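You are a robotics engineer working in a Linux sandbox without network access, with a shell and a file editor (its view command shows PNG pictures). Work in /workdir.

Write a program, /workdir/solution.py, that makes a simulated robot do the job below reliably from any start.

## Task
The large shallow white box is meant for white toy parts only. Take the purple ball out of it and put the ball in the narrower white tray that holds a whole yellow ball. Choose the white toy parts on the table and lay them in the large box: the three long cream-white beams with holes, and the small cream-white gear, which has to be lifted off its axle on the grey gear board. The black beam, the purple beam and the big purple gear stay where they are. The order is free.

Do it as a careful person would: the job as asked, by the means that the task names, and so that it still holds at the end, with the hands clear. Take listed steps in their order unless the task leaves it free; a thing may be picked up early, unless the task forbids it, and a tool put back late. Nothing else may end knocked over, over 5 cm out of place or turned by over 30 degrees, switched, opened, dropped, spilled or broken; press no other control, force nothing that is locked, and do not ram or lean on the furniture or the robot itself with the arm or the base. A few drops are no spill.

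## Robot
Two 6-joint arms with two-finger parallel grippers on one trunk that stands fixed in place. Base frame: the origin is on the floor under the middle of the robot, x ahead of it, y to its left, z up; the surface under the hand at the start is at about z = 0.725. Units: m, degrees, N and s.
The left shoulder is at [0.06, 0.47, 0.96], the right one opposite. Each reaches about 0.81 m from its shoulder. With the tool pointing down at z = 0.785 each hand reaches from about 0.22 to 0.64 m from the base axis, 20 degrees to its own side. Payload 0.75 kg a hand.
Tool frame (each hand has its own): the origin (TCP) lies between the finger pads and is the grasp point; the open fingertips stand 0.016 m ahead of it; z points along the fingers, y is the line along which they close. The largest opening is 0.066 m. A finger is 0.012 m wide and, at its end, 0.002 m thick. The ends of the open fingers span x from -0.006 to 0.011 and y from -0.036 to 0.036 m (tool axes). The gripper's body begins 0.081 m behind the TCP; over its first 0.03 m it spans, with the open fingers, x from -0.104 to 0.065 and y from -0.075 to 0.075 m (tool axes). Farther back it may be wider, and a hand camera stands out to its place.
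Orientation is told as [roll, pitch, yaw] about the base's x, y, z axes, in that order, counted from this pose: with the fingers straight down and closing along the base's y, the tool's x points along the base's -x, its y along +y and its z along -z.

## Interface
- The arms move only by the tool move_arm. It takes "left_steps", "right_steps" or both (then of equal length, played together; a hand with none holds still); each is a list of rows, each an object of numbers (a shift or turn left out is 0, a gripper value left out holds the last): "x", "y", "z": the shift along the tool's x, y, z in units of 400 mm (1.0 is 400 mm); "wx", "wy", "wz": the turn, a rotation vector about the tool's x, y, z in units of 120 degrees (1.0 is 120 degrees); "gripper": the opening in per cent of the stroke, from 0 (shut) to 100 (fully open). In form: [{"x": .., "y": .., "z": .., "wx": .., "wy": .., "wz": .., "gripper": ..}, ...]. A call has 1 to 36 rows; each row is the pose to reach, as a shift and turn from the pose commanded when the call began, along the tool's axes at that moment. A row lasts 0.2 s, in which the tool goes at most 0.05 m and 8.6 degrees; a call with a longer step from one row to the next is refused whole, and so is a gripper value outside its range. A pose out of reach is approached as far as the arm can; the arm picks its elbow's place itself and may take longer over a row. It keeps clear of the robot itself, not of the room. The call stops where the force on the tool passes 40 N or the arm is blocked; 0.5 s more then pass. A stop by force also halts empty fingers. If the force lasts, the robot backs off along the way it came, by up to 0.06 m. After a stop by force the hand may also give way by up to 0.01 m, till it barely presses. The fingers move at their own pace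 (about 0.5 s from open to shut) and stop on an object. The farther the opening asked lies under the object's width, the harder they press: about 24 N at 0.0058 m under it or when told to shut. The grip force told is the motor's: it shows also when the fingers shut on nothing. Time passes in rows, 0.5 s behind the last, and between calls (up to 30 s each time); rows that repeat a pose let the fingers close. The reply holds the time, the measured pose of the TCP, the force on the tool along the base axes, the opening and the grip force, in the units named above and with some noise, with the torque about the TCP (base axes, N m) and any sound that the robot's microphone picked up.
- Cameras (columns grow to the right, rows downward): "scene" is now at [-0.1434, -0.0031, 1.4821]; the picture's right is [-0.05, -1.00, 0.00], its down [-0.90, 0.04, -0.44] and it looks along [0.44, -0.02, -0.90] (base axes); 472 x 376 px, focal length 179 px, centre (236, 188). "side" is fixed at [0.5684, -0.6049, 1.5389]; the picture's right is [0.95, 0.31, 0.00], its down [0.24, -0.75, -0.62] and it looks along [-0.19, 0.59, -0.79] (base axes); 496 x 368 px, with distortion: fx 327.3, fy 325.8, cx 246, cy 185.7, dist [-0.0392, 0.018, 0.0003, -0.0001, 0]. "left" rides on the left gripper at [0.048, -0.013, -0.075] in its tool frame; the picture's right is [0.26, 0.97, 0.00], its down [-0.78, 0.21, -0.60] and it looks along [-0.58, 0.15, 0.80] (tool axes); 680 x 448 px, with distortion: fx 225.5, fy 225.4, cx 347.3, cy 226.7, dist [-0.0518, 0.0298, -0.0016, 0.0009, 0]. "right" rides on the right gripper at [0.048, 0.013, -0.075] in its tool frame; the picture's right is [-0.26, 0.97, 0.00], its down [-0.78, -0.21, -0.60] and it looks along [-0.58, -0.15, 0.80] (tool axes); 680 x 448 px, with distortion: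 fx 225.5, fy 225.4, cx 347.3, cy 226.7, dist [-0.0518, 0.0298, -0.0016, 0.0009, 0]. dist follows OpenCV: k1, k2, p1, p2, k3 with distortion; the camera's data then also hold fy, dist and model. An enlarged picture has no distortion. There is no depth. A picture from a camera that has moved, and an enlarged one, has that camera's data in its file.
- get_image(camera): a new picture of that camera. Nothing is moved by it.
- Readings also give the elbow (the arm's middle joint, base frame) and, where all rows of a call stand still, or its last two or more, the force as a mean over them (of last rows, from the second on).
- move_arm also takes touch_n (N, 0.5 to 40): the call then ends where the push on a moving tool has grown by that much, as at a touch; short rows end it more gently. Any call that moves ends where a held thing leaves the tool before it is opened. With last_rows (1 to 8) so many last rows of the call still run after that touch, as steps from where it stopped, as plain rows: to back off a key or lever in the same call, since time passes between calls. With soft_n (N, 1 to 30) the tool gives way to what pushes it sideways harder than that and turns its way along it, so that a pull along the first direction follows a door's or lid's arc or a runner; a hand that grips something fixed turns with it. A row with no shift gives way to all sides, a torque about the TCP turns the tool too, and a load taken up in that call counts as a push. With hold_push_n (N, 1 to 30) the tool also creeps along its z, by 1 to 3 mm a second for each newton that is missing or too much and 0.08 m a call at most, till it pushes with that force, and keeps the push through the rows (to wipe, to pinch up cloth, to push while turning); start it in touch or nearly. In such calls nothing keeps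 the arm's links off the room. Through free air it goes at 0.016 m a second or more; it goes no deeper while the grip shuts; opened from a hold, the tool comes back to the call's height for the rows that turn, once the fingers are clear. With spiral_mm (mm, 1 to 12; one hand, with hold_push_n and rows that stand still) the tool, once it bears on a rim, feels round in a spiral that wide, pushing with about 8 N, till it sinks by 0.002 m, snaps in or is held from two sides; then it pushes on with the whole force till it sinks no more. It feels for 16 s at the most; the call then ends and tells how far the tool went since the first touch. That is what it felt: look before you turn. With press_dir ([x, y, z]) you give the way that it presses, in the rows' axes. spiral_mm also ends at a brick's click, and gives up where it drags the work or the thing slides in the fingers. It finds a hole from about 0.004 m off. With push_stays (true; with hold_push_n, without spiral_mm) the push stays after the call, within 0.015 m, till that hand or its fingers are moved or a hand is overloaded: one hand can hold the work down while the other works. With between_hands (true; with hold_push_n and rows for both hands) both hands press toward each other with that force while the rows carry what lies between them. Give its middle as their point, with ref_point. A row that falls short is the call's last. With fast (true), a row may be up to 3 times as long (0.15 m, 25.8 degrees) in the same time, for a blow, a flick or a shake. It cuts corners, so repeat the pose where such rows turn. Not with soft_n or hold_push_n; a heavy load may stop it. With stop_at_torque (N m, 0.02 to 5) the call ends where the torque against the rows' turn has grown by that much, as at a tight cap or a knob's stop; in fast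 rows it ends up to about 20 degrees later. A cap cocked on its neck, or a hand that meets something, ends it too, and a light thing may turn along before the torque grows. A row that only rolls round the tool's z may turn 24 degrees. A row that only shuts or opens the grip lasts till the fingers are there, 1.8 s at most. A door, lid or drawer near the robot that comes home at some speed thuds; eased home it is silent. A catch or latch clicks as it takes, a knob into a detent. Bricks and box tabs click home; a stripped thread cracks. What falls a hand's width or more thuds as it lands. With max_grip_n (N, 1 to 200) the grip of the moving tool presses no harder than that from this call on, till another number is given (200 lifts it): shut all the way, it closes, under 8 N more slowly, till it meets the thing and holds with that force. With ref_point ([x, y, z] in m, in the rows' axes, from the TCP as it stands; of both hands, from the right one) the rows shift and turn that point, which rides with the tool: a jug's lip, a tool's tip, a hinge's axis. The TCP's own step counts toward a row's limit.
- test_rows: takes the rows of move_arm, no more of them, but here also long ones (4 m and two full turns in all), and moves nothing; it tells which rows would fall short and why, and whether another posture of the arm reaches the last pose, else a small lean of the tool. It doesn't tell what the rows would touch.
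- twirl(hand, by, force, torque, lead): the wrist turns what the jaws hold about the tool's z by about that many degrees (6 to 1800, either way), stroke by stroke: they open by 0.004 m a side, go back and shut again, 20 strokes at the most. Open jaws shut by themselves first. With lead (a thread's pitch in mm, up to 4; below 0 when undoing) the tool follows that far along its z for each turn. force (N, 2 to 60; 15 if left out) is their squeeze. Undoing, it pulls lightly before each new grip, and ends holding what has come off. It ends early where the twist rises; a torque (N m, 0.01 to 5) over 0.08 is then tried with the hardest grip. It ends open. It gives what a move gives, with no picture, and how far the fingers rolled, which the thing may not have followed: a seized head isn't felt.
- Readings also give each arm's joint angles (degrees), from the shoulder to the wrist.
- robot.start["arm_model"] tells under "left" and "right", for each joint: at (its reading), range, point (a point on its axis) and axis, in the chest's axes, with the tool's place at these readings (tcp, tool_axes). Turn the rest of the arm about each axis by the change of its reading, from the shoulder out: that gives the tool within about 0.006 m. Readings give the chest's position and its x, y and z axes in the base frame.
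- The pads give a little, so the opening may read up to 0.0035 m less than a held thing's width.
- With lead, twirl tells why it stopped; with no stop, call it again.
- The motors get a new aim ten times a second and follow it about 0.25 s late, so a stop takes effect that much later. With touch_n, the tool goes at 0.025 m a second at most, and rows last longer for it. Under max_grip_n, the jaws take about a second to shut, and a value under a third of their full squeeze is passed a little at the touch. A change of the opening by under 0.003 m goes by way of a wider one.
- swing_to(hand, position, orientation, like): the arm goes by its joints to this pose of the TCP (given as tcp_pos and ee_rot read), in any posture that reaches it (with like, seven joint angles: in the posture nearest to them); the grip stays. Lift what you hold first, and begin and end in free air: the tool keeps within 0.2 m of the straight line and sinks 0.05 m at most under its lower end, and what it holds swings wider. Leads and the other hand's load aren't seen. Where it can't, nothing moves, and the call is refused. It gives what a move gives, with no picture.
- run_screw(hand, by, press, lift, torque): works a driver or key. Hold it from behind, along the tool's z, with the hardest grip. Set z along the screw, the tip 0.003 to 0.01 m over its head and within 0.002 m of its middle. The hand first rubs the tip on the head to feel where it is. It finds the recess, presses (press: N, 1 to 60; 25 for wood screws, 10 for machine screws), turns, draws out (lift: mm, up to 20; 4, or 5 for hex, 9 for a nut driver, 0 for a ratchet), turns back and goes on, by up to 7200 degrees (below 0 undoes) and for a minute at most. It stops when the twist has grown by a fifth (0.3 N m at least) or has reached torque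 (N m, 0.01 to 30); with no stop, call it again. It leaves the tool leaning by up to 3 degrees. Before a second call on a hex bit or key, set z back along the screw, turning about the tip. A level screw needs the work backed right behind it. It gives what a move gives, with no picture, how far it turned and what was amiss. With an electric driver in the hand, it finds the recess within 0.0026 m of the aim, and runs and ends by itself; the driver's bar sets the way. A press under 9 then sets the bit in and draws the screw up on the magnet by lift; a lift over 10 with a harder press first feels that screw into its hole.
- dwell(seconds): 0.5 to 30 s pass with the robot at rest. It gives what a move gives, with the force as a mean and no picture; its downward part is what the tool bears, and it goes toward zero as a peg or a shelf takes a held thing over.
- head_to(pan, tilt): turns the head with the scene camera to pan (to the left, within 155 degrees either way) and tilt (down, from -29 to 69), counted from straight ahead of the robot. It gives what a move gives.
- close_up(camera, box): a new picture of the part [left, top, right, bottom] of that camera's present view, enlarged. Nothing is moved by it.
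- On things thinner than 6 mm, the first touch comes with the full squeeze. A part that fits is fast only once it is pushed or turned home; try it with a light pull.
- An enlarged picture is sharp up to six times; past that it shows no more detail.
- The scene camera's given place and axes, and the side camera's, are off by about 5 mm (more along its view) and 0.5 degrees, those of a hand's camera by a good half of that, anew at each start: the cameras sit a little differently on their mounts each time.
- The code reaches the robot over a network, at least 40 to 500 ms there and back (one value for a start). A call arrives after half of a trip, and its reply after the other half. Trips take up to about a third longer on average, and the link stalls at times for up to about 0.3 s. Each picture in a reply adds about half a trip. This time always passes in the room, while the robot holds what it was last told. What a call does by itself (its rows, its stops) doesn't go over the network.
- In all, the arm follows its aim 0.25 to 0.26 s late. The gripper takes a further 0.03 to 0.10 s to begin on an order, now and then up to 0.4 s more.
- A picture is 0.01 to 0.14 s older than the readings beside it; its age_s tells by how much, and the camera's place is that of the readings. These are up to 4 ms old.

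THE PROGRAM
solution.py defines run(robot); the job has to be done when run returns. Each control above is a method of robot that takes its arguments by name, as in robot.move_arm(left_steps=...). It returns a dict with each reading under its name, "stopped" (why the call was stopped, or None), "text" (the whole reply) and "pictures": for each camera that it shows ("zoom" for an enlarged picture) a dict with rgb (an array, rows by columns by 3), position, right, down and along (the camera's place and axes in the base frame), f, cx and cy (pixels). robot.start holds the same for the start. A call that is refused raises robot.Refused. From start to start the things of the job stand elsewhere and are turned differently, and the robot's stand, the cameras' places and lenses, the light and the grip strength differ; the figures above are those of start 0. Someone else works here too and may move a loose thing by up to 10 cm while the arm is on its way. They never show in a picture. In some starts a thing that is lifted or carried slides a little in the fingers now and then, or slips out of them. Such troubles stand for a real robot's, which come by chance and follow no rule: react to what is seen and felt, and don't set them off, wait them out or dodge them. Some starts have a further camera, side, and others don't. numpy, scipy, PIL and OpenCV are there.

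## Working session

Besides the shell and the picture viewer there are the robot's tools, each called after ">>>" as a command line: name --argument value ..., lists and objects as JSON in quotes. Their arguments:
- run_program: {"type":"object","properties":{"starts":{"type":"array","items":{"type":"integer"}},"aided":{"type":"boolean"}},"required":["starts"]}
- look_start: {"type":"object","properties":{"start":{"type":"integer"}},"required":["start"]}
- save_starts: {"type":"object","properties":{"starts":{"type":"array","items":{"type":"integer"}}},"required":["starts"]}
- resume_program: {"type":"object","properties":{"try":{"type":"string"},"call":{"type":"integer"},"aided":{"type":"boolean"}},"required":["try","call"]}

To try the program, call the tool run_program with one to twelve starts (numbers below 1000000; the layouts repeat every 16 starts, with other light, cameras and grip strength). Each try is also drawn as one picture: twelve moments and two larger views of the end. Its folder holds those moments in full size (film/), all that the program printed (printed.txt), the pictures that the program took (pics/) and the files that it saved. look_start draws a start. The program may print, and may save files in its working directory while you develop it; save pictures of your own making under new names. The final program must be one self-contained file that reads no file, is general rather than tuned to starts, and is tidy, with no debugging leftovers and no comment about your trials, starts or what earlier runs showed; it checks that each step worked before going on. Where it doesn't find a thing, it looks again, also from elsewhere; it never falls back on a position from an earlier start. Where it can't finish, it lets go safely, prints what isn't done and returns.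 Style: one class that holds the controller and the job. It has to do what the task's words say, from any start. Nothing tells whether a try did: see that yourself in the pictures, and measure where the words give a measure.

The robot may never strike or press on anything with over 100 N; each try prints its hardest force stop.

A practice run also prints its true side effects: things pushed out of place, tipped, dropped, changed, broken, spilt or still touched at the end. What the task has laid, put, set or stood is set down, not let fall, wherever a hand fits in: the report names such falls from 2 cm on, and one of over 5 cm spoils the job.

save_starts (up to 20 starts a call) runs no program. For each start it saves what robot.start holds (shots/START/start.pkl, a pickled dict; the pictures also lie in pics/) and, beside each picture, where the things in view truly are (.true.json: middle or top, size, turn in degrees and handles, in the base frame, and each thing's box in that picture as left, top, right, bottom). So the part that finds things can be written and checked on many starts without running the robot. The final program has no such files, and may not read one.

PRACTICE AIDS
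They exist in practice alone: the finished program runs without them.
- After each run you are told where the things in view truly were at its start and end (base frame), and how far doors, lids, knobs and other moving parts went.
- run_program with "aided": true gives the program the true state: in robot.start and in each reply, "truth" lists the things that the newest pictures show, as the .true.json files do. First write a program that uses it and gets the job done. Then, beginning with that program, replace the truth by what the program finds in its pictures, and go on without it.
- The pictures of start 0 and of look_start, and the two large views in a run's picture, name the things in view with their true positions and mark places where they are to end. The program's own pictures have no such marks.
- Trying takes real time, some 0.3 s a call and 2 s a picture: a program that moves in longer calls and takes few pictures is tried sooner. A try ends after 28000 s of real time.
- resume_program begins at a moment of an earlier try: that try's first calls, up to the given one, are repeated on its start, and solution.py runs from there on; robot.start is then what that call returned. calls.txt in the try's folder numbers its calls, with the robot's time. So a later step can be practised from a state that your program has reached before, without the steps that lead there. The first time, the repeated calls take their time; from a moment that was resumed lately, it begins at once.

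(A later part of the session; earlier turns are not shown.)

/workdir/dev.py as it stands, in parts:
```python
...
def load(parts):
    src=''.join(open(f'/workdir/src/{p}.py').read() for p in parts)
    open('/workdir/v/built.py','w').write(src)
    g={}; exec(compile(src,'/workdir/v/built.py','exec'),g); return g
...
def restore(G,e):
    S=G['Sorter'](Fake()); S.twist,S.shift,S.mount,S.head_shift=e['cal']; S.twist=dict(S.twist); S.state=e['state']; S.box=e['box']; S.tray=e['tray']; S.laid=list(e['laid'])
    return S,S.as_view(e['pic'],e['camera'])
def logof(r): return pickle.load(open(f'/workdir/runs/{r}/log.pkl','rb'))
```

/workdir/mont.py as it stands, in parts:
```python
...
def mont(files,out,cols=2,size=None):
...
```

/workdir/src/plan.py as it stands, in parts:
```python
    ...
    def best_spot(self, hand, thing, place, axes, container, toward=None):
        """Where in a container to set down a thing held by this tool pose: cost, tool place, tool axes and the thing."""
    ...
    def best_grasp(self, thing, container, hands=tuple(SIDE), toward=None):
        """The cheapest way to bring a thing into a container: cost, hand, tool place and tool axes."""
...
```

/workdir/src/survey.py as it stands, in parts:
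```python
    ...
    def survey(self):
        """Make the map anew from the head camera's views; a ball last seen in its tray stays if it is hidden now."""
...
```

```bash
cd /workdir && cat src/job.py src/tail_dev.py
```

```text
    # ---------------------------------------------------------------- steps of the job

    @staticmethod
    def require(condition, trouble):
        if not condition:
            raise RuntimeError(trouble)

    def holds(self, hand, kind=None):
        """Whether the fingers press on anything, or on something as wide as a thing of this kind."""
        width = self.state[hand + "_width"]
        fits = kind is None or -0.0065 < width - SHAPES[kind][1] < 0.004
        return fits and width > 0.0025 and self.state[hand + "_grip_force"] > 5

    def travel(self, hand, place, axes, thing=None, load=None):
        """Bring the tool to a pose over whatever is in the way; it stops short if its load tips in the fingers."""
        for goal, goal_axes in self.route(hand, place, axes, thing, load) + [(place, axes)]:
            now, now_axes = self.pose(hand)
            if np.linalg.norm(goal - now) > 0.003 or np.abs(goal_axes - now_axes).max() > 0.03:
                held = thing and self.holds(hand, thing["kind"])
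                stopped = self.go(hand, goal, goal_axes, speed=0.12 if thing else 0.18, within=0.008)
                self.require(not thing or self.holds(hand), "it slipped out of the fingers")
                if held and not self.holds(hand, thing["kind"]):
                    return False
                self.require(not stopped, f"the arm was stopped on its way: {stopped}")
        return True

    def park(self, hand):
        """Raise the hand beside the head camera's view."""
        place, axes = self.pose(hand)
        goal = np.array([0.25, 0.40 * SIDE[hand], 1.08]) + self.shift[hand]
        if np.linalg.norm(goal - place) > 0.03:
            if place[2] < 0.86:
                self.go(hand, np.r_[place[:2], 0.87], axes, within=0.02)
            self.travel(hand, goal, turn(2, -0.35 * SIDE[hand]) @ POINT_DOWN)

    def take(self, hand, thing, place, axes):
        """Aim at a thing with the hand's camera, from afar and from close by, grip it and lift it a little."""
        kind = thing["kind"]
        opening, _, hover = GRIPS[kind]
        doubt = 0.001 if kind == "beam" else 0.006
        radius = 0.04 if self.setbacks(thing) else 0.025

        def aim(seen):
            change = turn(2, wrap(seen["yaw"] - thing["yaw"], np.pi))
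            moved = seen["place"] + change @ (place - thing["place"]), change @ axes
            thing.update(place=seen["place"], yaw=thing["yaw"] + wrap(seen["yaw"] - thing["yaw"], np.pi))
            return moved

        self.grip(hand, OPENING)
        self.travel(hand, place + axes @ [0.02 if kind == "beam" else 0.0, 0, -0.08], axes)
        found = self.find([self.shoot(hand, NEAR)], kind, thing["place"][2], thing, radius, height_doubt=doubt)
        found = self.sure(found, 0.6, 0.6)
        self.require(found, f"the {kind} is not where the map has it")
        place, axes = aim(min(found, key=lambda seen: np.linalg.norm(seen["place"] - thing["place"])))
        self.grip(hand, opening)
        self.require(not self.go(hand, place + hover * UP, axes, speed=0.1, within=0.003), "the hand met something")
        view = self.shoot(hand, NEAR)
        seen = self.fit([view], thing, 0.007, doubt, yaw_doubt=0.03)
        self.require(seen["matched"] > 0.5, f"the {kind} does not lie between the fingers")
        if kind == "beam":
            along = turn(2, seen["yaw"])[:, 0]
            seen["place"] = seen["place"] - along * (along @ (seen["place"] - thing["place"]))
        place, axes = aim(seen)
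        self.go(hand, place + 0.8 * hover * UP, axes, speed=0.05, within=0.002)
        if kind == "ball" or thing.get("seated"):
            self.go(hand, place, axes, speed=0.04, within=0.003)
        else:
            self.touch_down(hand, place, axes)
        self.require(self.pose(hand)[0][2] - place[2] < 0.012, "the fingers stood on something")
        self.grip(hand, 0.0)
        self.require(self.holds(hand, None if kind == "gear" else kind), f"the fingers did not get the {kind}")
        gripped = self.pose(hand)
        self.go(hand, gripped[0] + 0.024 * UP, gripped[1], speed=0.03)
        self.require(self.holds(hand), f"the {kind} did not come up")
        if thing.get("seated"):
            self.check_board(hand, thing, view, gripped)
        return place, axes

    def check_board(self, hand, gear, view, gripped):
        """See that the board stayed on the table when the gear was lifted; if it came along, set it back."""
        lifted = dict(gear, place=gear["place"] + self.pose(hand)[0] - gripped[0])
        views = self.without([view], [gear]) + self.without([self.shoot(hand, NEAR)], [lifted])
        if self.resemblance(views, self.board[0]) < 0.5:
            self.touch_down(hand, *gripped)
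            self.require(self.pose(hand)[0][2] - gripped[0][2] > 0.006, "the gear stuck on its axle")
            self.go(hand, gripped[0] + 0.024 * UP, gripped[1], speed=0.03)
        self.board.append(make_thing("axle", *gear["place"][:2], TABLE))

    def put(self, hand, thing, place, axes, container, toward=None):
        """Carry a thing that was gripped at this tool pose into a container, set it down and draw back."""
        kind = thing["kind"]
        for _ in range(5):
            hang = 0.0 if self.holds(hand, kind) else 0.03
            load = self.load_points(thing, place + hang * UP, axes)
            _, goal, goal_axes, rest = self.best_spot(hand, thing, place, axes, container, toward)
            if self.travel(hand, goal + (hang + SHAPES[container["kind"]][3] + 0.012) * UP, goal_axes, thing, load):
                container, before = self.refresh(container), container
                if container is before:
                    break
        self.go(hand, goal + (hang + 0.018) * UP, goal_axes, speed=0.05, within=0.004)
        self.touch_down(hand, goal + hang * UP, goal_axes, hang + 0.012)
        self.grip(hand, min(OPENING, self.state[hand + "_width"] + 0.015))
        self.go(hand, goal + (hang + 0.04) * UP, goal_axes, speed=0.06, within=0.01)
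        if kind != "ball":
            self.go(hand, goal + 0.02 * UP + goal_axes @ [0.02, 0, -0.09], goal_axes, within=0.01)
            self.grip(hand, OPENING)
            self.check_laid(hand, rest)

    def check_laid(self, hand, rest):
        """See with the hand's camera that a white part lies where it was set down, and note it."""
        found = [thing for thing in self.find_laid([self.shoot(hand, WIDE)]) if thing["kind"] == rest["kind"]]
        self.require(any(outside(rest, thing["place"]) < 0.014 for thing in found), f"no {rest['kind']} is seen there")
        self.laid.append(rest)

    def let_go(self, hand):
        """Lower whatever a hand holds until it rests, and open the fingers."""
        if self.holds(hand):
            place, axes = self.pose(hand)
            self.touch_down(hand, place - 0.012 * UP, axes, place[2] - TABLE)
        self.grip(hand, min(OPENING, self.state[hand + "_width"] + 0.015))

    def transfer(self, thing, container, attempt):
        """Bring one thing into its container; a ball that no one arm can bring over is first set nearer in the box."""
        cost, hand, place, axes = self.best_grasp(thing, container)
        toward = None
        if thing["kind"] == "ball" and cost > AWKWARD and self.relays < 2:
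            last = min(SIDE, key=lambda side: np.linalg.norm(container["place"] - self.shoulder[side]))
            relay = self.best_grasp(thing, self.box, [side for side in SIDE if side != last], self.shoulder[last])
            if relay[0] < cost:
                (cost, hand, place, axes), container, toward = relay, self.box, self.shoulder[last]
        self.require(hand, f"no arm can bring the {thing['kind']} there")
        self.park("left" if hand == "right" else "right")
        if hand not in self.calibrated:
            self.calibrate(hand)
            _, hand, place, axes = self.best_grasp(thing, container, [hand], toward)
            self.require(hand, f"no arm can bring the {thing['kind']} there")
        attempt["axes"] = axes
        place, axes = self.take(hand, thing, place, axes)
        self.relays += toward is not None
        self.put(hand, thing, place, axes, container, toward)

    def scout(self):
        """Look from the hands' cameras for what the head camera cannot see, until the next task can be begun."""
        for hand, places in SCOUTING.items():
            if hand not in self.calibrated and self.box:
                self.calibrate(hand)
            self.grip(hand, OPENING)
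            for x, y in places + ((self.box["place"][:2],) if self.box else ()):
                target = np.array([x, y, TABLE])
                axes = self.attitudes(hand, target, np.arange(-90, 91, 15), np.arange(-25, 41, 5))
                stands = target - axes @ (0.33 * turn(1, -np.radians(12)) @ UP + CAMERA)
                cost = self.cost(hand, stands, axes, OPENING) + 30 * np.maximum(0.30 - (stands + axes @ CAMERA)[:, 0], 0)
                k = np.argmin(cost + self.lean(hand, target, axes))
                self.travel(hand, stands[k], axes[k])
                self.add_to_map([self.shoot(hand, WIDE)])
                if not self.lacks_sight():
                    return
            self.park(hand)
        self.fruitless_searches += 1

    def setbacks(self, thing):
        """The earlier tries that went wrong on a thing where it lies now."""
        return [tried for tried in self.failed if tried["kind"] == thing["kind"] and outside(tried, thing["place"]) < 0.005]

    def open_tasks(self):
        """What is still to be done, as its name, the thing (None if it is not in sight) and its container.

        A task that went wrong twice, or whose thing was looked for in vain, waits for the others.
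        """
        tasks = []
        if not self.ball_is_home():
            tasks.append(("the purple ball into the ball tray", self.ball, self.tray))
        kinds = [thing["kind"] for thing in self.laid]
        if self.gear or "gear" not in kinds:
            tasks.append(("the white gear into the large box", self.gear, self.box))
        missing = max(0, 3 - kinds.count("beam") - len(self.beams))
        tasks += [("a white beam into the large box", beam, self.box) for beam in self.beams + [None] * missing]
        return sorted(tasks, key=lambda task: len(self.setbacks(task[1])) // 2 if all(task) else self.fruitless_searches)

    def lacks_sight(self):
        return any(not all(task) for task in self.open_tasks()[:1])

    def do_next_task(self):
        """Map the table and move one thing; returns False when there is nothing left that can be done."""
        for hand in SIDE:
            self.park(hand)
        self.survey()
        if self.lacks_sight() and self.fruitless_searches < 3:
            self.scout()
        for _, thing, container in filter(all, self.open_tasks()):
            if len(self.setbacks(thing)) < 5:
                attempt = dict(thing, axes=np.zeros((3, 3)))
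                try:
                    self.transfer(thing, container, attempt)
                except Exception:
                    self.failed.append(attempt)
                    raise
                return True
        return False

    def work(self):
        for _ in range(24):
            try:
                if not self.levelled:
                    self.level_head()
                if not self.do_next_task():
                    break
            except Exception as trouble:
                print("Trying again:", trouble)
                for hand in SIDE:
                    self.let_go(hand)
        for hand in SIDE:
            self.park(hand)
        for name, _, _ in self.open_tasks():
            print("Not done:", name)


class Dev(Sorter):
    def __init__(s, robot):
        s.log=[]; s.lines=[]; s.T=[]
        super().__init__(robot)
    def say(s,*a):
        s.lines.append(f"{s.state['time']:6.1f} "+' '.join(str(x) for x in a))
    def picture(s,camera,box):
        lens = s.robot.start["pictures"][camera]
        edges = np.tile([lens["cx"], lens["cy"]], 2) + lens["f"] * np.array(box)
        edges = np.clip(edges, 0, np.tile(lens["rgb"].shape[1::-1], 2)).round().astype(int)
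        r=s.robot.close_up(camera=camera, box=edges.tolist())
        s.T=r.get('truth',[])
        s.log.append(dict(camera=camera,pic=r["pictures"]["zoom"],truth=s.T,state={k:v for k,v in s.state.items() if k not in('pictures','truth')},
            cal=(dict(s.twist),{h:v.copy() for h,v in s.shift.items()},{h:v.copy() for h,v in s.mount.items()},s.head_shift.copy()),laid=list(s.laid),box=s.box,tray=s.tray,tag=getattr(s,'tag','')))
        return r["pictures"]["zoom"]
    def send(s,hand,commands,opening=None):
        r=super().send(hand,commands,opening)
        if hasattr(s,'steps'): s.steps.append((s.pose(hand)[0][2],s.state[hand+'_wrist_force'][2]))
        if r or opening is not None: s.say('  send',hand[0],'open' if opening is not None else '',opening,'w',s.state[hand+'_width'],'p',np.round(s.pose(hand)[0],4),'F',s.state[hand+'_wrist_force'],(r or '')[:150])
        if 'sound' in s.state['text'] or 'hear' in s.state['text']: s.say('  SOUND',[l for l in s.state['text'].split('\n') if 'sound' in l or 'hear' in l])
        return r
    def go(s,hand,place,axes,**o):
        r=super().go(hand,place,axes,**o)
        s.say('  go',hand[0],np.round(place,3),'err',np.round((s.pose(hand)[0]-place)*1e3,1),'q',np.degrees(s.joints(hand)).round().astype(int),'w',s.state[hand+'_width'],'F',s.state[hand+'_wrist_force'])
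        return r
    def touch_down(s,hand,place,axes,*k):
        s.steps=[]; r=super().touch_down(hand,place,axes,*k); s.say('  touch err',np.round((s.pose(hand)[0]-place)*1e3,1),s.state[hand+'_wrist_force'],[(round(float(z-place[2])*1e3,1),f) for z,f in s.steps]); return r
    def fit(s,views,thing,*a,**k):
        r=super().fit(views,thing,*a,**k)
        if len(views)<3: s.say('  fit',r['kind'],np.round(r['place'],4),'d',np.round((r['place']-thing['place'])*1e3,1),round(np.degrees(r['yaw']-thing['yaw']),1),'s',round(r.get('score',0),2),'m',round(r['matched'],2),'v',round(r['visible'],2),'pic',len(s.log)-1)
        return r
    def add_to_map(s,v):
        super().add_to_map(v)
        s.say('SURVEY pic',len(s.log)-3,*[f"{t['kind']}({t['place'][0]:.3f},{t['place'][1]:.3f},{np.degrees(t['yaw']):.0f}|{t.get('score',0):.2f},{t.get('matched',0):.2f})" for t in s.things() if t['kind'] not in('board','axle')])
    def survey(s):
        s.tag='survey'; super().survey()
    def resemblance(s,*a):
        r=super().resemblance(*a); s.say('BOARD',round(float(r),2),'pic',len(s.log)-1); return r
    def calibrate(s,hand):
        s.tag='cal'; super().calibrate(hand)
        s.say('CAL',hand,'twist',Rotation.from_matrix(s.twist[hand]).as_rotvec(degrees=True).round(1),'shift',(s.shift[hand]*1e3).round(1),'mount',(s.mount[hand]*1e3).round(1))
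    def best_grasp(s,thing,container,*a):
        r=super().best_grasp(thing,container,*a)
        s.say('PLAN',thing['kind'],container['kind'],round(r[0],2),r[1],*( [np.round(r[2]-thing['place'],3),'pitch',round(np.degrees(np.arcsin(-r[3][2,0]))),'roll',round(np.degrees(np.arcsin(r[3][2,1]))),'head',round(np.degrees(np.arctan2(-r[3][1,0],-r[3][0,0])))] if r[1] else []))
        return r
    def take(s,*a):
        s.tag='take'; return super().take(*a)
    def put(s,*a):
        s.tag='put'; s.say('PUT'); return super().put(*a)
    def check_laid(s,hand,rest):
        s.tag='laid'; s.say('LAID',rest['kind'],np.round(rest['place'],3),round(np.degrees(rest['yaw'])),'pic',len(s.log)); super().check_laid(hand,rest)
    def scout(s):
        s.tag='scout'; s.say('SCOUT'); return super().scout()
    def refresh(s,c):
        r=super().refresh(c)
        if r is not c: s.say('MOVED',c['kind'],np.round((r['place']-c['place'])*1e3),round(np.degrees(r['yaw']-c['yaw']),1))
        return r
    def do_next_task(s):
        try: return super().do_next_task()
        except RuntimeError: raise
        except Exception:
            import traceback; s.say('CRASH',traceback.format_exc()[-900:]); raise
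    def require(s,c,t):
        if not c: s.say('TROUBLE',t,'pic',len(s.log)-1)
        super().require(c,t)


def run(robot):
    import pickle,traceback
    np.set_printoptions(suppress=True,linewidth=200)
    s=Dev(robot)
    try: s.work()
    except Exception: print(traceback.format_exc()[-700:])
    open('trace.txt','w').write('\n'.join(s.lines)+'\n')
    pickle.dump(s.log,open('log.pkl','wb'))
```

```bash
cd /workdir && cat src/vision.py src/calib.py; cat dev.py t13.py tr.sh; ls runs
```

```text
    # ---------------------------------------------------------------- pictures

    def picture(self, camera, box):
        """An enlarged picture of a box given by its edges' slopes against the camera's axis."""
        lens = self.robot.start["pictures"][camera]
        edges = np.tile([lens["cx"], lens["cy"]], 2) + lens["f"] * np.array(box)
        edges = np.clip(edges, 0, np.tile(lens["rgb"].shape[1::-1], 2)).round().astype(int)
        return self.robot.close_up(camera=camera, box=edges.tolist())["pictures"]["zoom"]

    def as_view(self, picture, camera, state=None):
        """A picture with its camera placed in the map by what is known of the robot's errors."""
        state = state or self.state
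        place = np.array(picture["position"], float)
        axes = np.array([picture["right"], picture["down"], picture["along"]], float).T
        if camera in SIDE:
            read_place, read_axes = self.read_pose(camera, state)
            pivot, twist = read_place + self.shift[camera], self.twist_at(camera, read_place, read_axes)
            place = pivot + twist @ (place - read_place + read_axes @ self.mount[camera])
            axes = twist @ axes
        else:
            pivot = place = place + self.head_shift
        view = {"rgb": picture["rgb"], "f": picture["f"], "centre": np.array([picture["cx"], picture["cy"]]),
                "place": place, "axes": axes, "pivot": pivot}
        return dict(view, clear=self.unhidden(view, camera, state))

    def shoot(self, camera, box):
        return self.as_view(self.picture(camera, box), camera)

    @staticmethod
    def project(view, points):
        seen = (points - view["place"]) @ view["axes"]
        return view["centre"] + view["f"] * seen[..., :2] / np.maximum(seen[..., 2:], 1e-3)

    @staticmethod
    def hand_parts(opening):
        """Corner points, in tool axes, of the two fingers, the gripper's body, its camera and the camera bracket."""
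        fingers = [[(x * half, side * (opening / 2 + y * thick), z) for z, half, thick in FINGER
                    for x in (-1, 1) for y in (0, 1)] for side in (-1, 1)]
        blocks = [((-0.025, 0.025), (-0.075, 0.075), (-0.081, -0.125)),
                  ((0.040, 0.065), (-0.025, 0.025), (-0.068, -0.100)),
                  ((-0.112, -0.060), (-0.028, 0.028), (-0.090, -0.150))]
        return [np.array(part) for part in fingers + [list(itertools.product(*block)) for block in blocks]]

    def unhidden(self, view, camera, state):
        """The pixels of a view that the robot's own parts leave free."""
        cube = np.array(list(itertools.product((-1.0, 1.0), repeat=3)))
        solids = []
        for hand in SIDE:
            place, axes = self.pose(hand, state)
            parts = self.hand_parts(state[hand + "_width"])
            if hand == camera:
                solids += [place + (part[:12, None] + 0.003 * cube).reshape(-1, 3) @ axes.T for part in parts[:2]]
                solids += [place + part[4:] * [1.6, 1, 1] @ axes.T for part in parts[:2]]
                continue
            solids += [place + (part[:, None] + 0.008 * cube).reshape(-1, 3) @ axes.T for part in parts]
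            chain = [place - 0.13 * axes[:, 2], place - self.links[hand][2] * axes[:, 2],
                     np.array(state[hand + "_elbow"]), self.shoulder[hand], self.shoulder[hand] - 0.1 * UP]
            solids += [np.vstack([a + 0.04 * cube, b + 0.04 * cube]) for a, b in zip(chain, chain[1:])]
        edges = np.arange(-0.6, 0.61, 0.1)
        for (near, far), sides in itertools.product(((PLATFORM_FRONT + 0.006, 0.1), (0.1, -0.05)), zip(edges, edges[1:])):
            solids.append(np.array(list(itertools.product((near, far), sides, (PLATFORM_BOTTOM, PLATFORM_TOP)))))
        clear = np.ones(view["rgb"].shape[:2], np.uint8)
        for solid in solids:
            self.blank(view, clear, solid)
        clear[:2] = clear[-2:] = clear[:, :2] = clear[:, -2:] = 0
        return clear

    def without(self, views, things):
        """The views with these things blanked out."""
        views = [dict(view, clear=view["clear"].copy()) for view in views]
        for view, thing in itertools.product(views, filter(None, things)):
            solid = to_map(thing, self.solid_points(thing["kind"], 0.004))
            self.blank(view, view["clear"], solid)
        return views

    def blank(self, view, clear, solid):
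        solid = solid[(solid - view["place"]) @ view["axes"][:, 2] > 0.015]
        if len(solid) > 2:
            cv2.fillConvexPoly(clear, cv2.convexHull(self.project(view, solid).round().astype(np.int32)), 0)

    def plan_view(self, views, height, area=AREA, cell=CELL):
        """The views laid flat on a level plane, rows along x and columns along y."""
        x, y = np.meshgrid(np.arange(area[0], area[1], cell), np.arange(area[2], area[3], cell), indexing="ij")
        grid = np.dstack([x, y, np.full(x.shape, height)])
        rgb, seen = np.zeros(grid.shape, np.float32), np.zeros(x.shape, bool)
        for view in views:
            pixels = self.project(view, grid).astype(np.float32)
            scale = view["f"] * cell / np.linalg.norm(grid.mean(axis=(0, 1)) - view["place"])
            picture = cv2.GaussianBlur(view["rgb"].astype(np.float32), (0, 0), max(0.3, 0.35 * scale))
            fresh = (cv2.remap(view["clear"], pixels, None, cv2.INTER_NEAREST) > 0) & ~seen
            rgb[fresh] = cv2.remap(picture, pixels, None, cv2.INTER_LINEAR)[fresh]
            seen |= fresh
        return {"rgb": rgb, "seen": seen, "grid": grid[..., :2], "cell": cell, "height": height}

    @staticmethod
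    def feature(rgb, kind):
        """An image that is high on things of this kind and low around them."""
        red, green, blue = np.moveaxis(rgb.astype(np.float32) + 12, -1, 0)
        if kind == "ball":
            return np.minimum(np.log(blue / green), 2.5 * np.minimum(np.log(blue / red), np.log(red / green) + 0.2))
        if kind == "yellow ball":
            return np.log(np.minimum(red, 1.3 * green) / blue)
        if kind == "big gear":
            return np.minimum(np.log(red / green), np.log(red / blue) + 0.5)
        return np.log(np.minimum(np.minimum(red, green), blue))

    # ---------------------------------------------------------------- finding things

    def smooth(self, plan, kind, spread):
        """A plan view's feature image, blurred over so many metres without mixing in what is hidden."""
        sigma = spread / plan["cell"]
        shrink = max(1, int(sigma / 3))
        layers = np.dstack([plan["rgb"], plan["seen"].astype(np.float32)])
        small = cv2.resize(layers, None, fx=1 / shrink, fy=1 / shrink, interpolation=cv2.INTER_AREA)
        layers = cv2.resize(cv2.GaussianBlur(small, (0, 0), sigma / shrink), layers.shape[1::-1])
        return self.feature(layers[..., :3] / np.maximum(layers[..., 3:], 1e-3), kind)

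    def resemblance(self, views, thing):
        """How alike two views show the top of a thing, from 0 to 1, allowing a shift of some millimetres."""
        area = (thing["place"][:2, None] + [-0.1, 0.1]).ravel()
        plans = [self.plan_view([view], thing["place"][2] + SHAPES[thing["kind"]][3], area, 0.001) for view in views]
        shown = plans[0]["seen"] & plans[1]["seen"] & (outside(thing, plans[0]["grid"]) < 0.005)
        first, second = (shown * (self.smooth(plan, "beam", 0.0015) - self.smooth(plan, "beam", 0.008)) for plan in plans)
        return cv2.matchTemplate(first, second[6:-6, 6:-6], cv2.TM_CCORR_NORMED).max()

    def search(self, plan, kind, where, yaws, most):
        """The best matches of a thing's outline in a plan view, with their middles among the cells 'where'."""
        inset, outset, blur, stride = PROBES[kind]
        width = SHAPES[kind][1]
        raised = self.smooth(plan, kind, width / 4) - self.smooth(plan, kind, width) > 0.08
        where = where & raised & (np.indices(where.shape) % stride == 0).all(axis=0)
        if not where.any():
            return []
        pad = int(0.18 / plan["cell"])
        image = np.pad(np.where(plan["seen"], self.smooth(plan, kind, blur), np.nan), pad, constant_values=np.nan)
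        flat = (np.argwhere(where) + pad) @ [image.shape[1], 1]
        probes = np.array([outline(kind, -inset, 44)[0], outline(kind, outset, 44)[0]])
        scores = []
        for yaw in yaws:
            steps = (probes @ turn(2, yaw)[:2, :2].T / plan["cell"]).round().astype(int) @ [image.shape[1], 1]
            contrast = np.tanh((image.take(flat[:, None] + steps[0]) - image.take(flat[:, None] + steps[1])) / 0.3)
            scores.append(np.nan_to_num(contrast, nan=0.5).mean(axis=1))
        best, angle = np.max(scores, axis=0), yaws[np.argmax(scores, axis=0)]
        points, found = plan["grid"][where], []
        while len(found) < most and best.max() > 0.55:
            k = best.argmax()
            thing = make_thing(kind, *points[k], plan["height"] - outline_height(kind), angle[k])
            found.append(dict(thing, score=float(best[k])))
            best[outside(thing, points) < 0.005] = 0
        return found

    def find(self, views, kind, level, near=None, radius=0.035, most=3, **doubts):
        """Things of a kind with their undersides at this level, anywhere or near a given one; best first."""
        length, width = SHAPES[kind][:2]
        area, yaws = AREA, np.radians(np.arange(0, 180, 3.0)) if length > width else np.zeros(1)
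        if near is not None:
            reach = length / 2 + radius + 0.04
            area = (near["place"][:2, None] + [-reach, reach]).ravel()
            if radius < 0.08 and length > width:
                yaws = near["yaw"] + np.radians(np.arange(-14, 15, 2.0))
        plan = self.plan_view(views, level + outline_height(kind), area)
        where = np.ones(plan["seen"].shape, bool)
        if near is not None:
            where = np.linalg.norm(plan["grid"] - near["place"][:2], axis=-1) < radius
        fitted = [self.fit(views, thing, 0.012 if width > 0.1 else 0.006, **doubts)
                  for thing in self.search(plan, kind, where, yaws, most)]
        found = []
        for thing in sorted(fitted, key=lambda thing: -thing["matched"] - thing["score"]):
            if all(outside(other, thing["place"]) > 0.002 for other in found):
                found.append(thing)
        return found

    @staticmethod
    def solid_points(kind, grow=0.0):
        """Points whose outline in a picture is the thing's outline."""
        _, _, radius, height = SHAPES[kind]
        if "ball" in kind:
            z = np.linspace(-1, 1, 900)
            around, ring = 2.39996 * np.arange(900), np.sqrt(1 - z**2)
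            return (radius + grow) * np.c_[ring * np.cos(around), ring * np.sin(around), z] + radius * UP
        top = outline(kind, grow, 240)[0]
        foot = outline(kind, grow - WALL_SLOPE, 240)[0] if kind in ("box", "tray") else top
        return np.vstack([np.c_[top, np.full(240, height)], np.c_[foot, np.zeros(240)]])

    def edge_points(self, view, image, points, reach, kind):
        """Points on the outline of a projected solid, their normals, and the nearby edges where the image falls."""
        pixels = self.project(view, points)
        hull = cv2.convexHull(pixels.astype(np.float32), returnPoints=False)[:, 0]
        hull = np.r_[hull, hull[0]]
        run = np.r_[0, np.cumsum(np.linalg.norm(np.diff(pixels[hull], axis=0), axis=1))]
        at = np.linspace(0, run[-1], 120, endpoint=False)
        side = np.searchsorted(run, at, side="right") - 1
        share = ((at - run[side]) / (run[side + 1] - run[side]))[:, None]
        solid = points[hull[side]] * (1 - share) + points[hull[side + 1]] * share
        along = pixels[hull[side + 1]] - pixels[hull[side]]
        along /= np.linalg.norm(along, axis=1, keepdims=True)
        normal = np.c_[along[:, 1], -along[:, 0]]
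        middle = self.project(view, solid)
        breadth = 0.009 if "gear" in kind else 0.0
        size = view["f"] / np.maximum((solid - view["place"]) @ view["axes"][:, 2], 0.02)
        out = np.linspace(-1, 1, 61) * np.maximum(reach * size, 4.0)[:, None]
        across = np.linspace(-0.5, 0.5, 11) * np.maximum(breadth * size, 3.0)[:, None]
        spots = (middle[:, None, None] + out[:, :, None, None] * normal[:, None, None]
                 + across[:, None, :, None] * along[:, None, None]).astype(np.float32).reshape(len(at), -1, 2)
        values = cv2.remap(image, spots, None, cv2.INTER_LINEAR).reshape(len(at), 61, 11)
        free = cv2.remap(view["clear"], spots, None, cv2.INTER_NEAREST).reshape(len(at), 61, 11).min(axis=2) > 0
        profile = values.max(axis=2) if breadth else values.mean(axis=2)
        linear = profile if "ball" in kind or "gear" in kind else np.exp(profile)
        fall = np.where(free[:, :-4] & free[:, 4:], linear[:, :-4] - linear[:, 4:], 0)
        fall = cv2.GaussianBlur(fall, (7, 1), 1.2)
        peak = (fall * (1 - 0.4 * np.linspace(-1, 1, 57) ** 2)).argmax(axis=1)
        rows = np.arange(len(at))
        visible = free[:, 26:35].all(axis=1)
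        if kind in ("box", "tray"):
            visible &= solid[:, 2] > points[:, 2].max() - 0.001
        step = profile[rows, np.maximum(peak - 5, 0)] - profile[rows, np.minimum(peak + 9, 60)]
        good = visible & (step > 0.12) & (peak > 0) & (peak < 56)
        edge = middle + out[rows, peak + 2][:, None] * normal
        return solid[good], normal[good], edge[good], visible.sum()

    def fit(self, views, thing, reach, height_doubt=0.0005, twist_doubt=0.0, yaw_doubt=0.5, others=()):
        """Refine a thing's pose by its edges and those of others that move with it.

        With a twist doubt, a hand's views may also turn about the tool. The thing comes back with that turn,
        how much outline was visible, and the share of it that was matched.
        """
        sights = []
        for view in views:
            rgb = cv2.GaussianBlur(view["rgb"].astype(np.float32), (0, 0), 0.7)
            for member in [thing, *others]:
                solid = to_map(member, self.solid_points(member["kind"]))
                if ((solid - view["place"]) @ view["axes"][:, 2]).min() > 0.01:
                    local = (solid - thing["place"]) @ turn(2, thing["yaw"])
                    sights.append((view, member["kind"], self.feature(rgb, member["kind"]), local))
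        round_thing = SHAPES[thing["kind"]][0] == SHAPES[thing["kind"]][1]
        doubt = np.array([0.05, 0.05, height_doubt, 1e-5 if round_thing else yaw_doubt] + [max(twist_doubt, 1e-6)] * 3)

        def posed(x):
            change = x * doubt
            spin = Rotation.from_rotvec(change[4:]).as_matrix()
            turned = [dict(v, place=v["pivot"] + spin @ (v["place"] - v["pivot"]), axes=spin @ v["axes"])
                      for v, *_ in sights]
            return dict(thing, place=thing["place"] + change[:3], yaw=thing["yaw"] + change[3], spin=spin), turned

        def misfit(x, matches):
            moved, turned = posed(x)
            return np.concatenate([((self.project(view, to_map(moved, local)) - edge) * normal).sum(axis=1)
                                   for view, (local, normal, edge) in zip(turned, matches)])

        x = np.zeros(7)
        for span in np.geomspace(reach, 0.0025, 5):
            moved, turned = posed(x)
            matches, visible = [], 0
            for view, (_, kind, image, local) in zip(turned, sights):
                solid, normal, edge, count = self.edge_points(view, image, to_map(moved, local), span, kind)
                matches.append(((solid - moved["place"]) @ turn(2, moved["yaw"]), normal, edge))
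                visible += count
            if sum(len(match[0]) for match in matches) < 15:
                return dict(thing, matched=0.0, visible=visible / 120, spin=np.eye(3))
            slack = max(0.8, 0.15 * span * views[0]["f"] / np.linalg.norm(moved["place"] - views[0]["place"]))
            for _ in range(3):
                weight = 0.4 / np.sqrt(1 + (misfit(x, matches) / (2 * slack)) ** 2) / slack
                x = least_squares(lambda v, w=weight, m=matches: np.r_[w * misfit(v, m), v], x, method="lm").x
        return dict(posed(x)[0], matched=(np.abs(misfit(x, matches)) < 2.0).sum() / visible, visible=visible / 120)

    # ---------------------------------------------------------------- measuring the arms' errors

    def camera_offset(self, hand, view):
        """How far a hand's camera lies from its assumed place, in tool axes, by where it sees the fingertips."""
        place, axes = self.pose(hand)
        image = np.log(300 - cv2.GaussianBlur(view["rgb"].astype(np.float32), (0, 0), 0.7).mean(axis=2))
        view = dict(view, clear=np.ones_like(view["clear"]))
        offset = np.zeros(3)
        for span in (0.010, 0.006, 0.003, 0.002):
            matches = [self.edge_points(view, image, place + (finger[:8] - offset) @ axes.T, span, "finger")[:3]
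                       for finger in self.hand_parts(self.state[hand + "_width"])[:2]]
            solid, normal, edge = (np.vstack(column) for column in zip(*matches))
            solid = (solid - place) @ axes + offset
            tip = solid[:, 2] > -0.008
            if tip.sum() < 12:
                return np.zeros(3)

            def misfit(x, solid=solid[tip], normal=normal[tip], edge=edge[tip]):
                return np.r_[((self.project(view, place + (solid - x) @ axes.T) - edge) * normal).sum(axis=1), x / 0.003]

            offset = least_squares(misfit, offset, loss="cauchy", f_scale=500 * span, x_scale=0.001).x
        return offset

    def calibrate(self, hand):
        """Look at the box from two heights to learn how the hand's true pose differs from its readings."""
        target = self.box["place"] + 0.015 * UP
        axes = self.attitudes(hand, target, np.arange(-45, 46, 15), np.arange(-15, 51, 5))
        stands = [target - axes @ (far * turn(1, -np.radians(ahead)) @ UP + CAMERA) for far, ahead in ((0.36, 10), (0.2, 20))]
        k = np.argmin(sum(self.cost(hand, stand, axes, OPENING) for stand in stands) + self.lean(hand, target, axes))
        self.grip(hand, OPENING)
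        shots = []
        for stand in stands:
            self.travel(hand, stand[k], axes[k])
            shots.append((self.picture(hand, WIDE), self.state))
        self.mount[hand] += self.camera_offset(hand, self.as_view(shots[1][0], hand))

        def views():
            return [self.as_view(picture, hand, state) for picture, state in shots]

        found = self.find(views()[:1], "box", TABLE, self.box, radius=0.075, most=1)
        self.require(found, "the box is not where the map has it")
        box, swing = found[0], turn(2, self.joints(hand)[0])
        for count, reach, doubt, others in ((1, 0.025, 0.08, []), (2, 0.025, 0.08, []), (2, 0.02, 0.05, self.things()),
                                            (2, 0.008, 0.05, self.things())):
            others = [dict(other, place=other["place"] + box["place"] - self.box["place"])
                      for other in others if other["kind"] != "box" and "score" in other]
            box = self.fit(views()[:count], dict(box, yaw=self.box["yaw"]), reach, 0.008, doubt, 1e-4, others)
            self.twist[hand] = swing.T @ box["spin"] @ swing @ self.twist[hand]
        before = self.box
        self.refresh(self.box)
        if box["matched"] < 0.55 or np.linalg.norm(self.box["place"] - before["place"]) > 0.008:
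            self.twist[hand] = np.eye(3)
            raise RuntimeError("the box was not seen well enough to measure the arm by it")
        self.shift[hand] += before["place"] - box["place"]
        self.calibrated.add(hand)
import numpy as np, pickle, glob, cv2, importlib, sys, time
from mont import mont
np.set_printoptions(suppress=True,linewidth=220,precision=1)
def load(parts):
    src=''.join(open(f'/workdir/src/{p}.py').read() for p in parts)
    open('/workdir/v/built.py','w').write(src)
    g={}; exec(compile(src,'/workdir/v/built.py','exec'),g); return g
class Fake:
    def __init__(s): s.start=pickle.load(open('/workdir/shots/0/start.pkl','rb'))
def setstate(G,S,h,p,R,w=.066):
    from scipy.spatial.transform import Rotation
    st=dict(S.state); st[h+'_tcp_pos']=list(p); st[h+'_ee_rot']=list(Rotation.from_matrix(R@G['POINT_DOWN']).as_euler('xyz',degrees=True)); st[h+'_width']=w
    st[h+'_elbow']=S.forward(h,S.inverse(h,np.array(p),R))[2]; S.state=st
def parked(G,S):
    for h,sg in G['SIDE'].items(): setstate(G,S,h,[.25,.4*sg,1.08],G['turn'](2,-.35*sg)@G['POINT_DOWN'])
def truth(T,name):
    o={}
    for t in T:
        if t['name'] in (name,'white '+name):
            t=dict(t,centre=t.get('centre',t.get('top'))); o.setdefault(tuple(np.round(t['centre'][:2],2)),t)
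    return list(o.values())
def overlay(G,S,view,things,spin=np.eye(3)):
    im=view['rgb'].copy(); im[view['clear']==0]//=2; im[view['clear']==0,2]+=60
    v=dict(view,place=view['pivot']+spin@(view['place']-view['pivot']),axes=spin@view['axes'])
    for t in things:
        u=S.project(v,G['to_map'](t,S.solid_points(t['kind'])))
        cv2.polylines(im,[cv2.convexHull((u*16).round().astype(np.int32))],True,(255,0,0),1,cv2.LINE_AA,4)
    return im
def restore(G,e):
    S=G['Sorter'](Fake()); S.twist,S.shift,S.mount,S.head_shift=e['cal']; S.twist=dict(S.twist); S.state=e['state']; S.box=e['box']; S.tray=e['tray']; S.laid=list(e['laid'])
    return S,S.as_view(e['pic'],e['camera'])
def logof(r): return pickle.load(open(f'/workdir/runs/{r}/log.pkl','rb'))
import sys
from dev import *
r=sys.argv[1]; L=logof(r)
ims=[L[int(k)]['pic']['rgb'] for k in sys.argv[2:]]
mont(ims,'v/a.png',2 if len(ims)<5 else 3)
#!/bin/sh
# usage: tr.sh RUN [pattern]
grep -E "${2:-PLAN|BOARD|TROUBLE|CAL|MOVED|SCOUT|SOUND|stopped|seen off|touch}" /workdir/runs/$1/trace.txt | cut -c1-${3:-170} | sed 's/  */ /g'
002_start0
003_start0
003_start11
003_start12
003_start4
004_start0
004_start11
004_start12
005_start16
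005_start20
006_start17
006_start19
006_start21
006_start24
006_start27
006_start29
007_start16
007_start20
008_start20
008_start24
008_start29
009_start0
009_start1
009_start2
009_start3
009_start5
009_start6
010_start0
010_start2
010_start6
011_start10
011_start11
011_start12
011_start13
011_start14
011_start15
011_start2
011_start4
011_start5
011_start7
011_start8
011_start9
012_start14
013_start14
014_start14
015_start14
016_start14
017_start14
017_start18
017_start2
017_start20
017_start23
017_start25
017_start28
017_start30
017_start31
017_start33
017_start38
017_start40
018_start1003
018_start123460
018_start2005
018_start3010
018_start4016
018_start5017
018_start54329
018_start60006
018_start70011
018_start777774
018_start80012
018_start912343
```

```bash
cd /workdir && cat t14.py; echo ----; cat t15.py; echo ----; cat t16.py; echo ----; cat t8.py; echo; cat mont.py; ls shots; ./tr.sh 018_start123460 "PLAN|LAID|SURVEY|CAL" 260
```

```text
import sys,os
from dev import *
np.set_printoptions(precision=3)
for d in sorted(glob.glob('runs/0[01][19]_*')):
    if not os.path.exists(d+'/log.pkl'): continue
    L=logof(d[5:]); known={}; out=[]
    for k,e in enumerate(L):
        for t in e['truth']:
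            n=t['name']; c=np.array(t.get('centre',t.get('top',[0,0,0])))
            if n in('white ball tray','white empty parts tray'): continue
            seen=known.setdefault(n,[])
            if seen and min(np.linalg.norm(c-o) for o in seen)>0.006 and c[2]<.76 and not (n=='long kit beam' and k<6):
                inbox=e['box'] is not None and np.linalg.norm(c[:2]-e['box']['place'][:2])<.12 and n in('long kit beam','small gear')
                if not inbox and e['tag']!='put': out.append(f"{n}@{k}{e['tag']}:{np.round(c[:2],2)} d{min(np.linalg.norm(c-o) for o in seen)*1e3:.0f}")
            seen.append(c)
    print(d[5:],'; '.join(o for o in out if not o.startswith('plastic')))
----
from dev import *
np.set_printoptions(precision=3)
G=load(['head','motion','vision','calib','survey','plan','job'])
ims=[]
for r,k in (('011_start15',53),('011_start15',76),('011_start9',48),('011_start13',30),('011_start13',57)):
    e=logof(r)[k]; S,v=restore(G,e)
    f=S.find_laid([v])
    print(r,k,'box',S.box['place'],[(t['kind'],t['place'],round(np.degrees(t['yaw']))) for t in f],'laid',[(t['kind'],t['place']) for t in S.laid])
    print('   truth',[(t['centre']) for n in('long kit beam','small gear','empty parts tray') for t in truth(e['truth'],n)])
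    ims.append(overlay(G,S,v,f+[S.box]))
mont(ims,'v/a.png',2)
----
import re,glob,sys,numpy as np
out={}
for f in sorted(sum((glob.glob(f'runs/{p}_*/trace.txt') for p in sys.argv[1:]),[])):
    sv=[];want=None
    for l in open(f):
        if 'SURVEY' in l: sv=[(m[0].strip(),float(m[1]),float(m[2])) for m in re.findall(r'([a-z ]+)\((-?[\d.]+),(-?[\d.]+),',l)]
        if 'PLAN' in l: want=l.split()[2]
        m=re.search(r'fit (\w+) \[ *(-?[\d.]+) +(-?[\d.]+) +(-?[\d.]+) *\]',l)
        if m and m[1]==want:
            p=np.array([float(m[2]),float(m[3])]); d=min((np.linalg.norm(p-[x,y]) for k,x,y in sv if k==want),default=1)
            out.setdefault(want,[]).append((round(d*1e3),f.split('/')[1])); want=None
for k,v in out.items(): print(k,sorted(d for d,_ in v),[x for x in v if x[0]>15])
----
from dev import *
G=load(['head','motion','vision','calib','survey','plan','job']); TABLE=.725
def d(a): return f"p{np.degrees(np.arcsin(-a[2,0])):.0f} r{np.degrees(np.arcsin(a[2,1])):.0f} h{np.degrees(np.arctan2(-a[1,0],-a[0,0])):.0f}"
for r in sys.argv[1:]:
    L=logof(r); S,_=restore(G,L[3]); vs=[restore(G,e)[1] for e in L[3:6]]; S.head_views=lambda:vs; S.survey(); o=[]
    for t,c in ((S.ball,S.tray),(S.gear,S.box)):
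        t0=time.time(); cost,h,p,a=S.best_grasp(t,c); c2,g,ga,rest=S.best_spot(h,t,p,a,c)
        o.append(f"{t['kind']} {h[0]} {cost:.1f} {d(a)} el{np.degrees(S.solve(h,p,a)[2]):.0f} -> {c2:.1f} {d(ga)} {np.round(G['to_local'](c,rest['place'])*1e3)} {time.time()-t0:.1f}s")
        if t is S.ball: S.ball=None
    print(r[-7:],' | '.join(o))

import sys
from PIL import Image, ImageDraw
def mont(files,out,cols=2,size=None):
    ims=[Image.open(f).convert('RGB') if isinstance(f,str) else Image.fromarray(f) for f in files]
    if size: ims=[i.resize((size,int(i.height*size/i.width))) for i in ims]
    w=max(i.width for i in ims);h=max(i.height for i in ims)
    W=Image.new('RGB',(w*cols,h*((len(ims)+cols-1)//cols)))
    for k,i in enumerate(ims):
        if isinstance(files[k],str): ImageDraw.Draw(i).text((3,3),'/'.join(files[k].split('/')[-3:]).replace('pics/',''),fill=(255,255,0))
        W.paste(i,((k%cols)*w,(k//cols)*h))
    W.save(out)
if __name__=='__main__':
    mont(sys.argv[4:],sys.argv[1],int(sys.argv[2]),int(sys.argv[3]) or None)
0
1
10
11
12
13
14
15
2
3
4
5
6
7
8
9
 10.3 SURVEY pic 3 box(0.250,0.147,135|0.78,1.00) tray(0.291,0.467,3|0.86,1.00) ball(0.250,0.148,0|0.91,1.00) yellow ball(0.228,0.481,0|0.79,1.00) gear(0.486,0.333,-0|0.98,0.93) beam(0.527,0.167,18|0.99,1.00) beam(0.384,-0.080,118|0.99,1.00) beam(0.472,0.042,
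 10.3 PLAN ball tray 0.25 left [ 0.001 -0. 0.028] pitch -16 roll 0 head -4
 22.2 CAL left twist [ 8.1 -1.1 -1.3] shift [ -3.3 -11.3 -9.2] mount [-4.9 1.6 3.7]
 22.2 PLAN ball tray 0.18 left [ 0.001 -0. 0.028] pitch -16 roll 0 head -19
 60.7 SURVEY pic 16 box(0.250,0.147,135|0.78,1.00) tray(0.291,0.467,3|0.87,1.00) ball(0.319,0.466,0|0.98,1.00) yellow ball(0.228,0.481,0|0.79,1.00) gear(0.486,0.333,0|0.98,0.91) beam(0.527,0.167,18|0.99,1.00) beam(0.384,-0.080,118|0.99,1.00) beam(0.472,0.042,
 60.7 PLAN gear box 0.49 left [0. 0. 0.006] pitch 0 roll 0 head -43
 98.9 LAID gear [0.316 0.133 0.728] 0 pic 25
 103.2 SURVEY pic 26 box(0.252,0.148,135|0.78,1.00) tray(0.291,0.467,3|0.86,1.00) ball(0.319,0.465,0|0.98,1.00) yellow ball(0.228,0.481,0|0.79,1.00) beam(0.527,0.167,18|0.99,1.00) beam(0.384,-0.080,118|0.99,1.00) beam(0.472,0.042,135|0.99,1.00) big gear(0.453,
 103.2 PLAN beam box 2.14 left [0.001 0.002 0.017] pitch -5 roll -7 head 18
 144.0 LAID beam [0.26 0.12 0.728] 315 pic 34
 148.3 SURVEY pic 35 box(0.252,0.148,135|0.78,1.00) tray(0.291,0.467,3|0.87,1.00) ball(0.319,0.465,0|0.98,1.00) yellow ball(0.228,0.481,0|0.79,1.00) beam(0.384,-0.080,118|0.99,1.00) beam(0.472,0.042,135|0.99,1.00) big gear(0.453,0.369,0|0.97,0.90) beam(0.270,0
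 148.3 PLAN beam box 5.81 left [-0.015 0.028 0.017] pitch 10 roll 0 head -62
 194.0 LAID beam [0.316 0.176 0.728] 135 pic 43
 198.4 SURVEY pic 44 box(0.253,0.147,135|0.78,1.00) tray(0.291,0.467,3|0.87,1.00) ball(0.319,0.465,0|0.98,1.00) yellow ball(0.228,0.481,-0|0.79,1.00) beam(0.472,0.042,135|0.99,1.00) big gear(0.453,0.369,0|0.97,0.90) beam(0.305,0.178,133|0.00,0.00) beam(0.270,0
 198.4 PLAN beam box 14.92 left [-0.012 0.012 0.017] pitch 10 roll 0 head -45
 243.3 LAID beam [0.253 0.147 0.728] 405 pic 52
 249.8 SURVEY pic 53 box(0.253,0.147,135|0.78,1.00) tray(0.291,0.467,3|0.86,1.00) ball(0.319,0.465,0|0.98,1.00) yellow ball(0.228,0.481,0|0.79,1.00) big gear(0.453,0.369,0|0.97,0.89) beam(0.305,0.178,133|0.00,0.00) beam(0.270,0.107,130|0.00,0.00) beam(0.253,0.
```

```bash
cd /workdir && cat > t17.py <<'EOF'
import sys
from dev import *
from multiprocessing import Pool
G=load(['head','motion','vision','calib','survey','plan','job'])
runs=['018_start4016','009_start1','018_start3010','009_start3','018_start123460','018_start2005','018_start60006','018_start912343','017_start40','018_start5017','011_start10','018_start1003','018_start80012','011_start13','018_start777774','017_start31','017_start20','017_start23']
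order=sys.argv[1]
def one(r):
    L=logof(r); k=[i for i,e in enumerate(L) if e['tag']=='survey'][0]
    S,_=restore(G,L[k]); vs=[restore(G,e)[1] for e in L[k:k+3]]; S.head_views=lambda:vs; S.survey()
    S.twist,S.shift,S.mount,_=L[-1]['cal']
    S.ball=None; o=[]
    todo=[S.gear]+S.beams if order=='g' else S.beams+[S.gear]
    for t in todo:
        if t is None: o.append('none'); continue
        cost,h,p,a=S.best_grasp(t,S.box); c2,g,ga,rest=S.best_spot(h,t,p,a,S.box)
        rim=G['to_map'](rest,G['outline'](rest['kind'])[0])
        gap=min([G['outside'](x,rim).min() for x in S.laid],default=.099)
        o.append(f"{t['kind'][0]}{h[0]} {cost:.1f}/{c2:.1f} gap{gap*1e3:.0f}")
        S.laid.append(rest); S.beams=[b for b in S.beams if b is not t]
        if t is S.gear: S.gear=None
    im=np.full((300,300,3),60,np.uint8); c=S.box['place'][:2]
    def px(p): p=(np.asarray(p)-c)*900; return np.c_[150-p[:,1],150-p[:,0]].round().astype(np.int32)
    for t in [S.box]+S.laid: cv2.polylines(im,[px(G['to_map'](t,G['outline'](t['kind'])[0]))],True,(255,255,255))
    cv2.polylines(im,[px([[.182,c[1]-.2],[.182,c[1]+.2]])],False,(255,0,0))
    cv2.putText(im,f"{int(r.split('start')[1])%16}",(5,20),0,.6,(255,255,0))
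    return r,o,im
with Pool(4) as P: R=P.map(one,runs)
for r,o,_ in R: print(int(r.split('start')[1])%16,' | '.join(o))
mont([x[2] for x in R],f'v/pack_{order}.png',6)
EOF
nproc; time OMP_NUM_THREADS=1 python3 t17.py g; time OMP_NUM_THREADS=1 python3 t17.py b
```

```text
2
0 gr 6.1/1.7 gap99 | br 4.2/0.8 gap108 | br 0.7/0.6 gap27 | br 0.9/0.8 gap23
1 gr 9.5/1.7 gap99 | br 1.2/0.7 gap69 | br 2.9/1.1 gap28
2 gr 8.4/1.7 gap99 | br 0.4/0.4 gap69 | br 0.7/0.6 gap28 | br 4.3/3.7 gap12
3 gr 2.8/1.0 gap99 | br 1.4/0.7 gap69 | br 0.6/0.6 gap28 | br 4.1/3.3 gap15
4 gl 0.5/0.5 gap99 | bl 1.8/1.5 gap23 | br 5.8/5.5 gap3 | bl 9.5/9.0 gap1
5 gr 4.6/1.6 gap99 | br 0.9/0.5 gap69 | br 0.8/0.5 gap28 | br 6.2/5.3 gap5 | br 5.1/4.8 gap6
6 gr 9.0/1.8 gap99 | br 0.7/0.4 gap69 | br 1.5/0.9 gap28 | br 4.2/3.7 gap12
7 gl 0.5/0.5 gap99 | bl 1.6/1.5 gap23 | bl 5.7/4.6 gap20 | bl 4.7/4.3 gap10
8 gl 0.5/0.5 gap99 | bl 1.6/1.3 gap23 | bl 5.6/5.0 gap10 | bl 7.7/5.6 gap20
9 gr 8.9/1.9 gap99 | br 0.4/0.4 gap69 | br 0.6/0.5 gap28 | br 4.2/3.7 gap12
10 gr 5.4/1.7 gap99 | br 0.4/0.3 gap69 | br 0.6/0.5 gap28 | br 4.2/3.7 gap12
11 gl 3.5/1.2 gap99 | br 1.1/0.7 gap25 | br 4.9/4.2 gap20 | br 11.7/7.6 gap20
12 gr 8.5/1.7 gap99 | br 0.6/0.4 gap69 | br 0.7/0.5 gap28 | br 4.0/3.7 gap12
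13 gr 5.8/1.7 gap99 | br 0.7/0.4 gap69 | br 0.5/0.5 gap28 | br 4.1/3.7 gap12
14 gr 8.8/1.6 gap99 | br 0.8/0.5 gap69 | br 1.5/0.7 gap28 | br 4.2/3.7 gap12
15 gr 4.4/1.6 gap99 | br 1.2/0.8 gap101 | br 0.7/0.6 gap27 | br 1.7/1.3 gap23
4 gl 0.5/0.5 gap99 | bl 2.1/1.6 gap18 | bl 4.7/4.1 gap10 | br 9.8/9.3 gap28
7 gl 0.5/0.5 gap99 | bl 2.7/0.9 gap25 | bl 6.8/6.2 gap10 | bl 9.0/8.5 gap3
0 br 4.0/0.7 gap99 | br 0.6/0.5 gap28 | br 0.6/0.6 gap28 | gr 8.0/3.6 gap14
1 br 1.2/0.7 gap99 | br 2.8/0.9 gap101 | gr 10.3/2.5 gap25
2 br 0.4/0.4 gap99 | br 0.5/0.4 gap108 | br 0.7/0.5 gap28 | gr 10.5/3.6 gap14
3 br 1.4/0.7 gap99 | br 0.4/0.4 gap108 | br 1.5/0.8 gap28 | gr 4.2/2.5 gap14
4 bl 0.4/0.3 gap99 | bl 5.3/3.9 gap20 | bl 4.1/3.6 gap20 | gl 1.7/1.6 gap29
5 br 0.9/0.5 gap99 | br 0.7/0.4 gap108 | br 2.6/1.6 gap28 | br 0.9/0.6 gap28 | gr 17.4/14.4 gap-1
6 br 0.7/0.4 gap99 | br 1.4/0.8 gap28 | br 0.5/0.4 gap71 | gr 11.4/3.6 gap14
7 bl 0.8/0.6 gap99 | bl 2.4/1.6 gap34 | bl 1.7/1.6 gap27 | gl 0.9/0.7 gap30
8 br 0.9/0.6 gap99 | bl 0.9/0.8 gap27 | bl 3.6/1.6 gap27 | gl 1.0/0.8 gap37
9 br 0.4/0.4 gap99 | br 0.5/0.4 gap93 | br 0.8/0.6 gap28 | gr 14.8/7.8 gap7
10 br 0.4/0.3 gap99 | br 0.6/0.5 gap28 | br 0.6/0.4 gap71 | gr 6.7/2.9 gap19
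11 br 1.0/0.9 gap99 | br 1.8/1.2 gap18 | br 6.7/4.0 gap18 | gl 3.6/1.7 gap25
12 br 0.6/0.4 gap99 | br 0.5/0.4 gap108 | br 0.6/0.5 gap28 | gr 10.9/3.6 gap14
13 br 0.7/0.4 gap99 | br 0.4/0.3 gap108 | br 0.6/0.5 gap28 | gr 7.5/3.3 gap14
14 br 0.8/0.5 gap99 | br 1.3/0.5 gap108 | br 0.6/0.5 gap28 | gr 10.3/3.1 gap14
15 br 1.1/0.7 gap99 | br 0.4/0.3 gap101 | br 1.9/1.1 gap28 | gr 8.0/5.2 gap6
4 bl 0.4/0.3 gap99 | bl 1.9/1.5 gap28 | br 9.8/9.3 gap57 | gl 13.6/13.5 gap-1
7 bl 2.1/1.4 gap99 | bl 1.0/0.8 gap27 | bl 1.8/1.7 gap27 | gl 0.9/0.7 gap30
real	1m17.503s
user	2m12.811s
sys	0m1.992s

real	1m21.093s
user	2m25.793s
sys	0m2.108s
```

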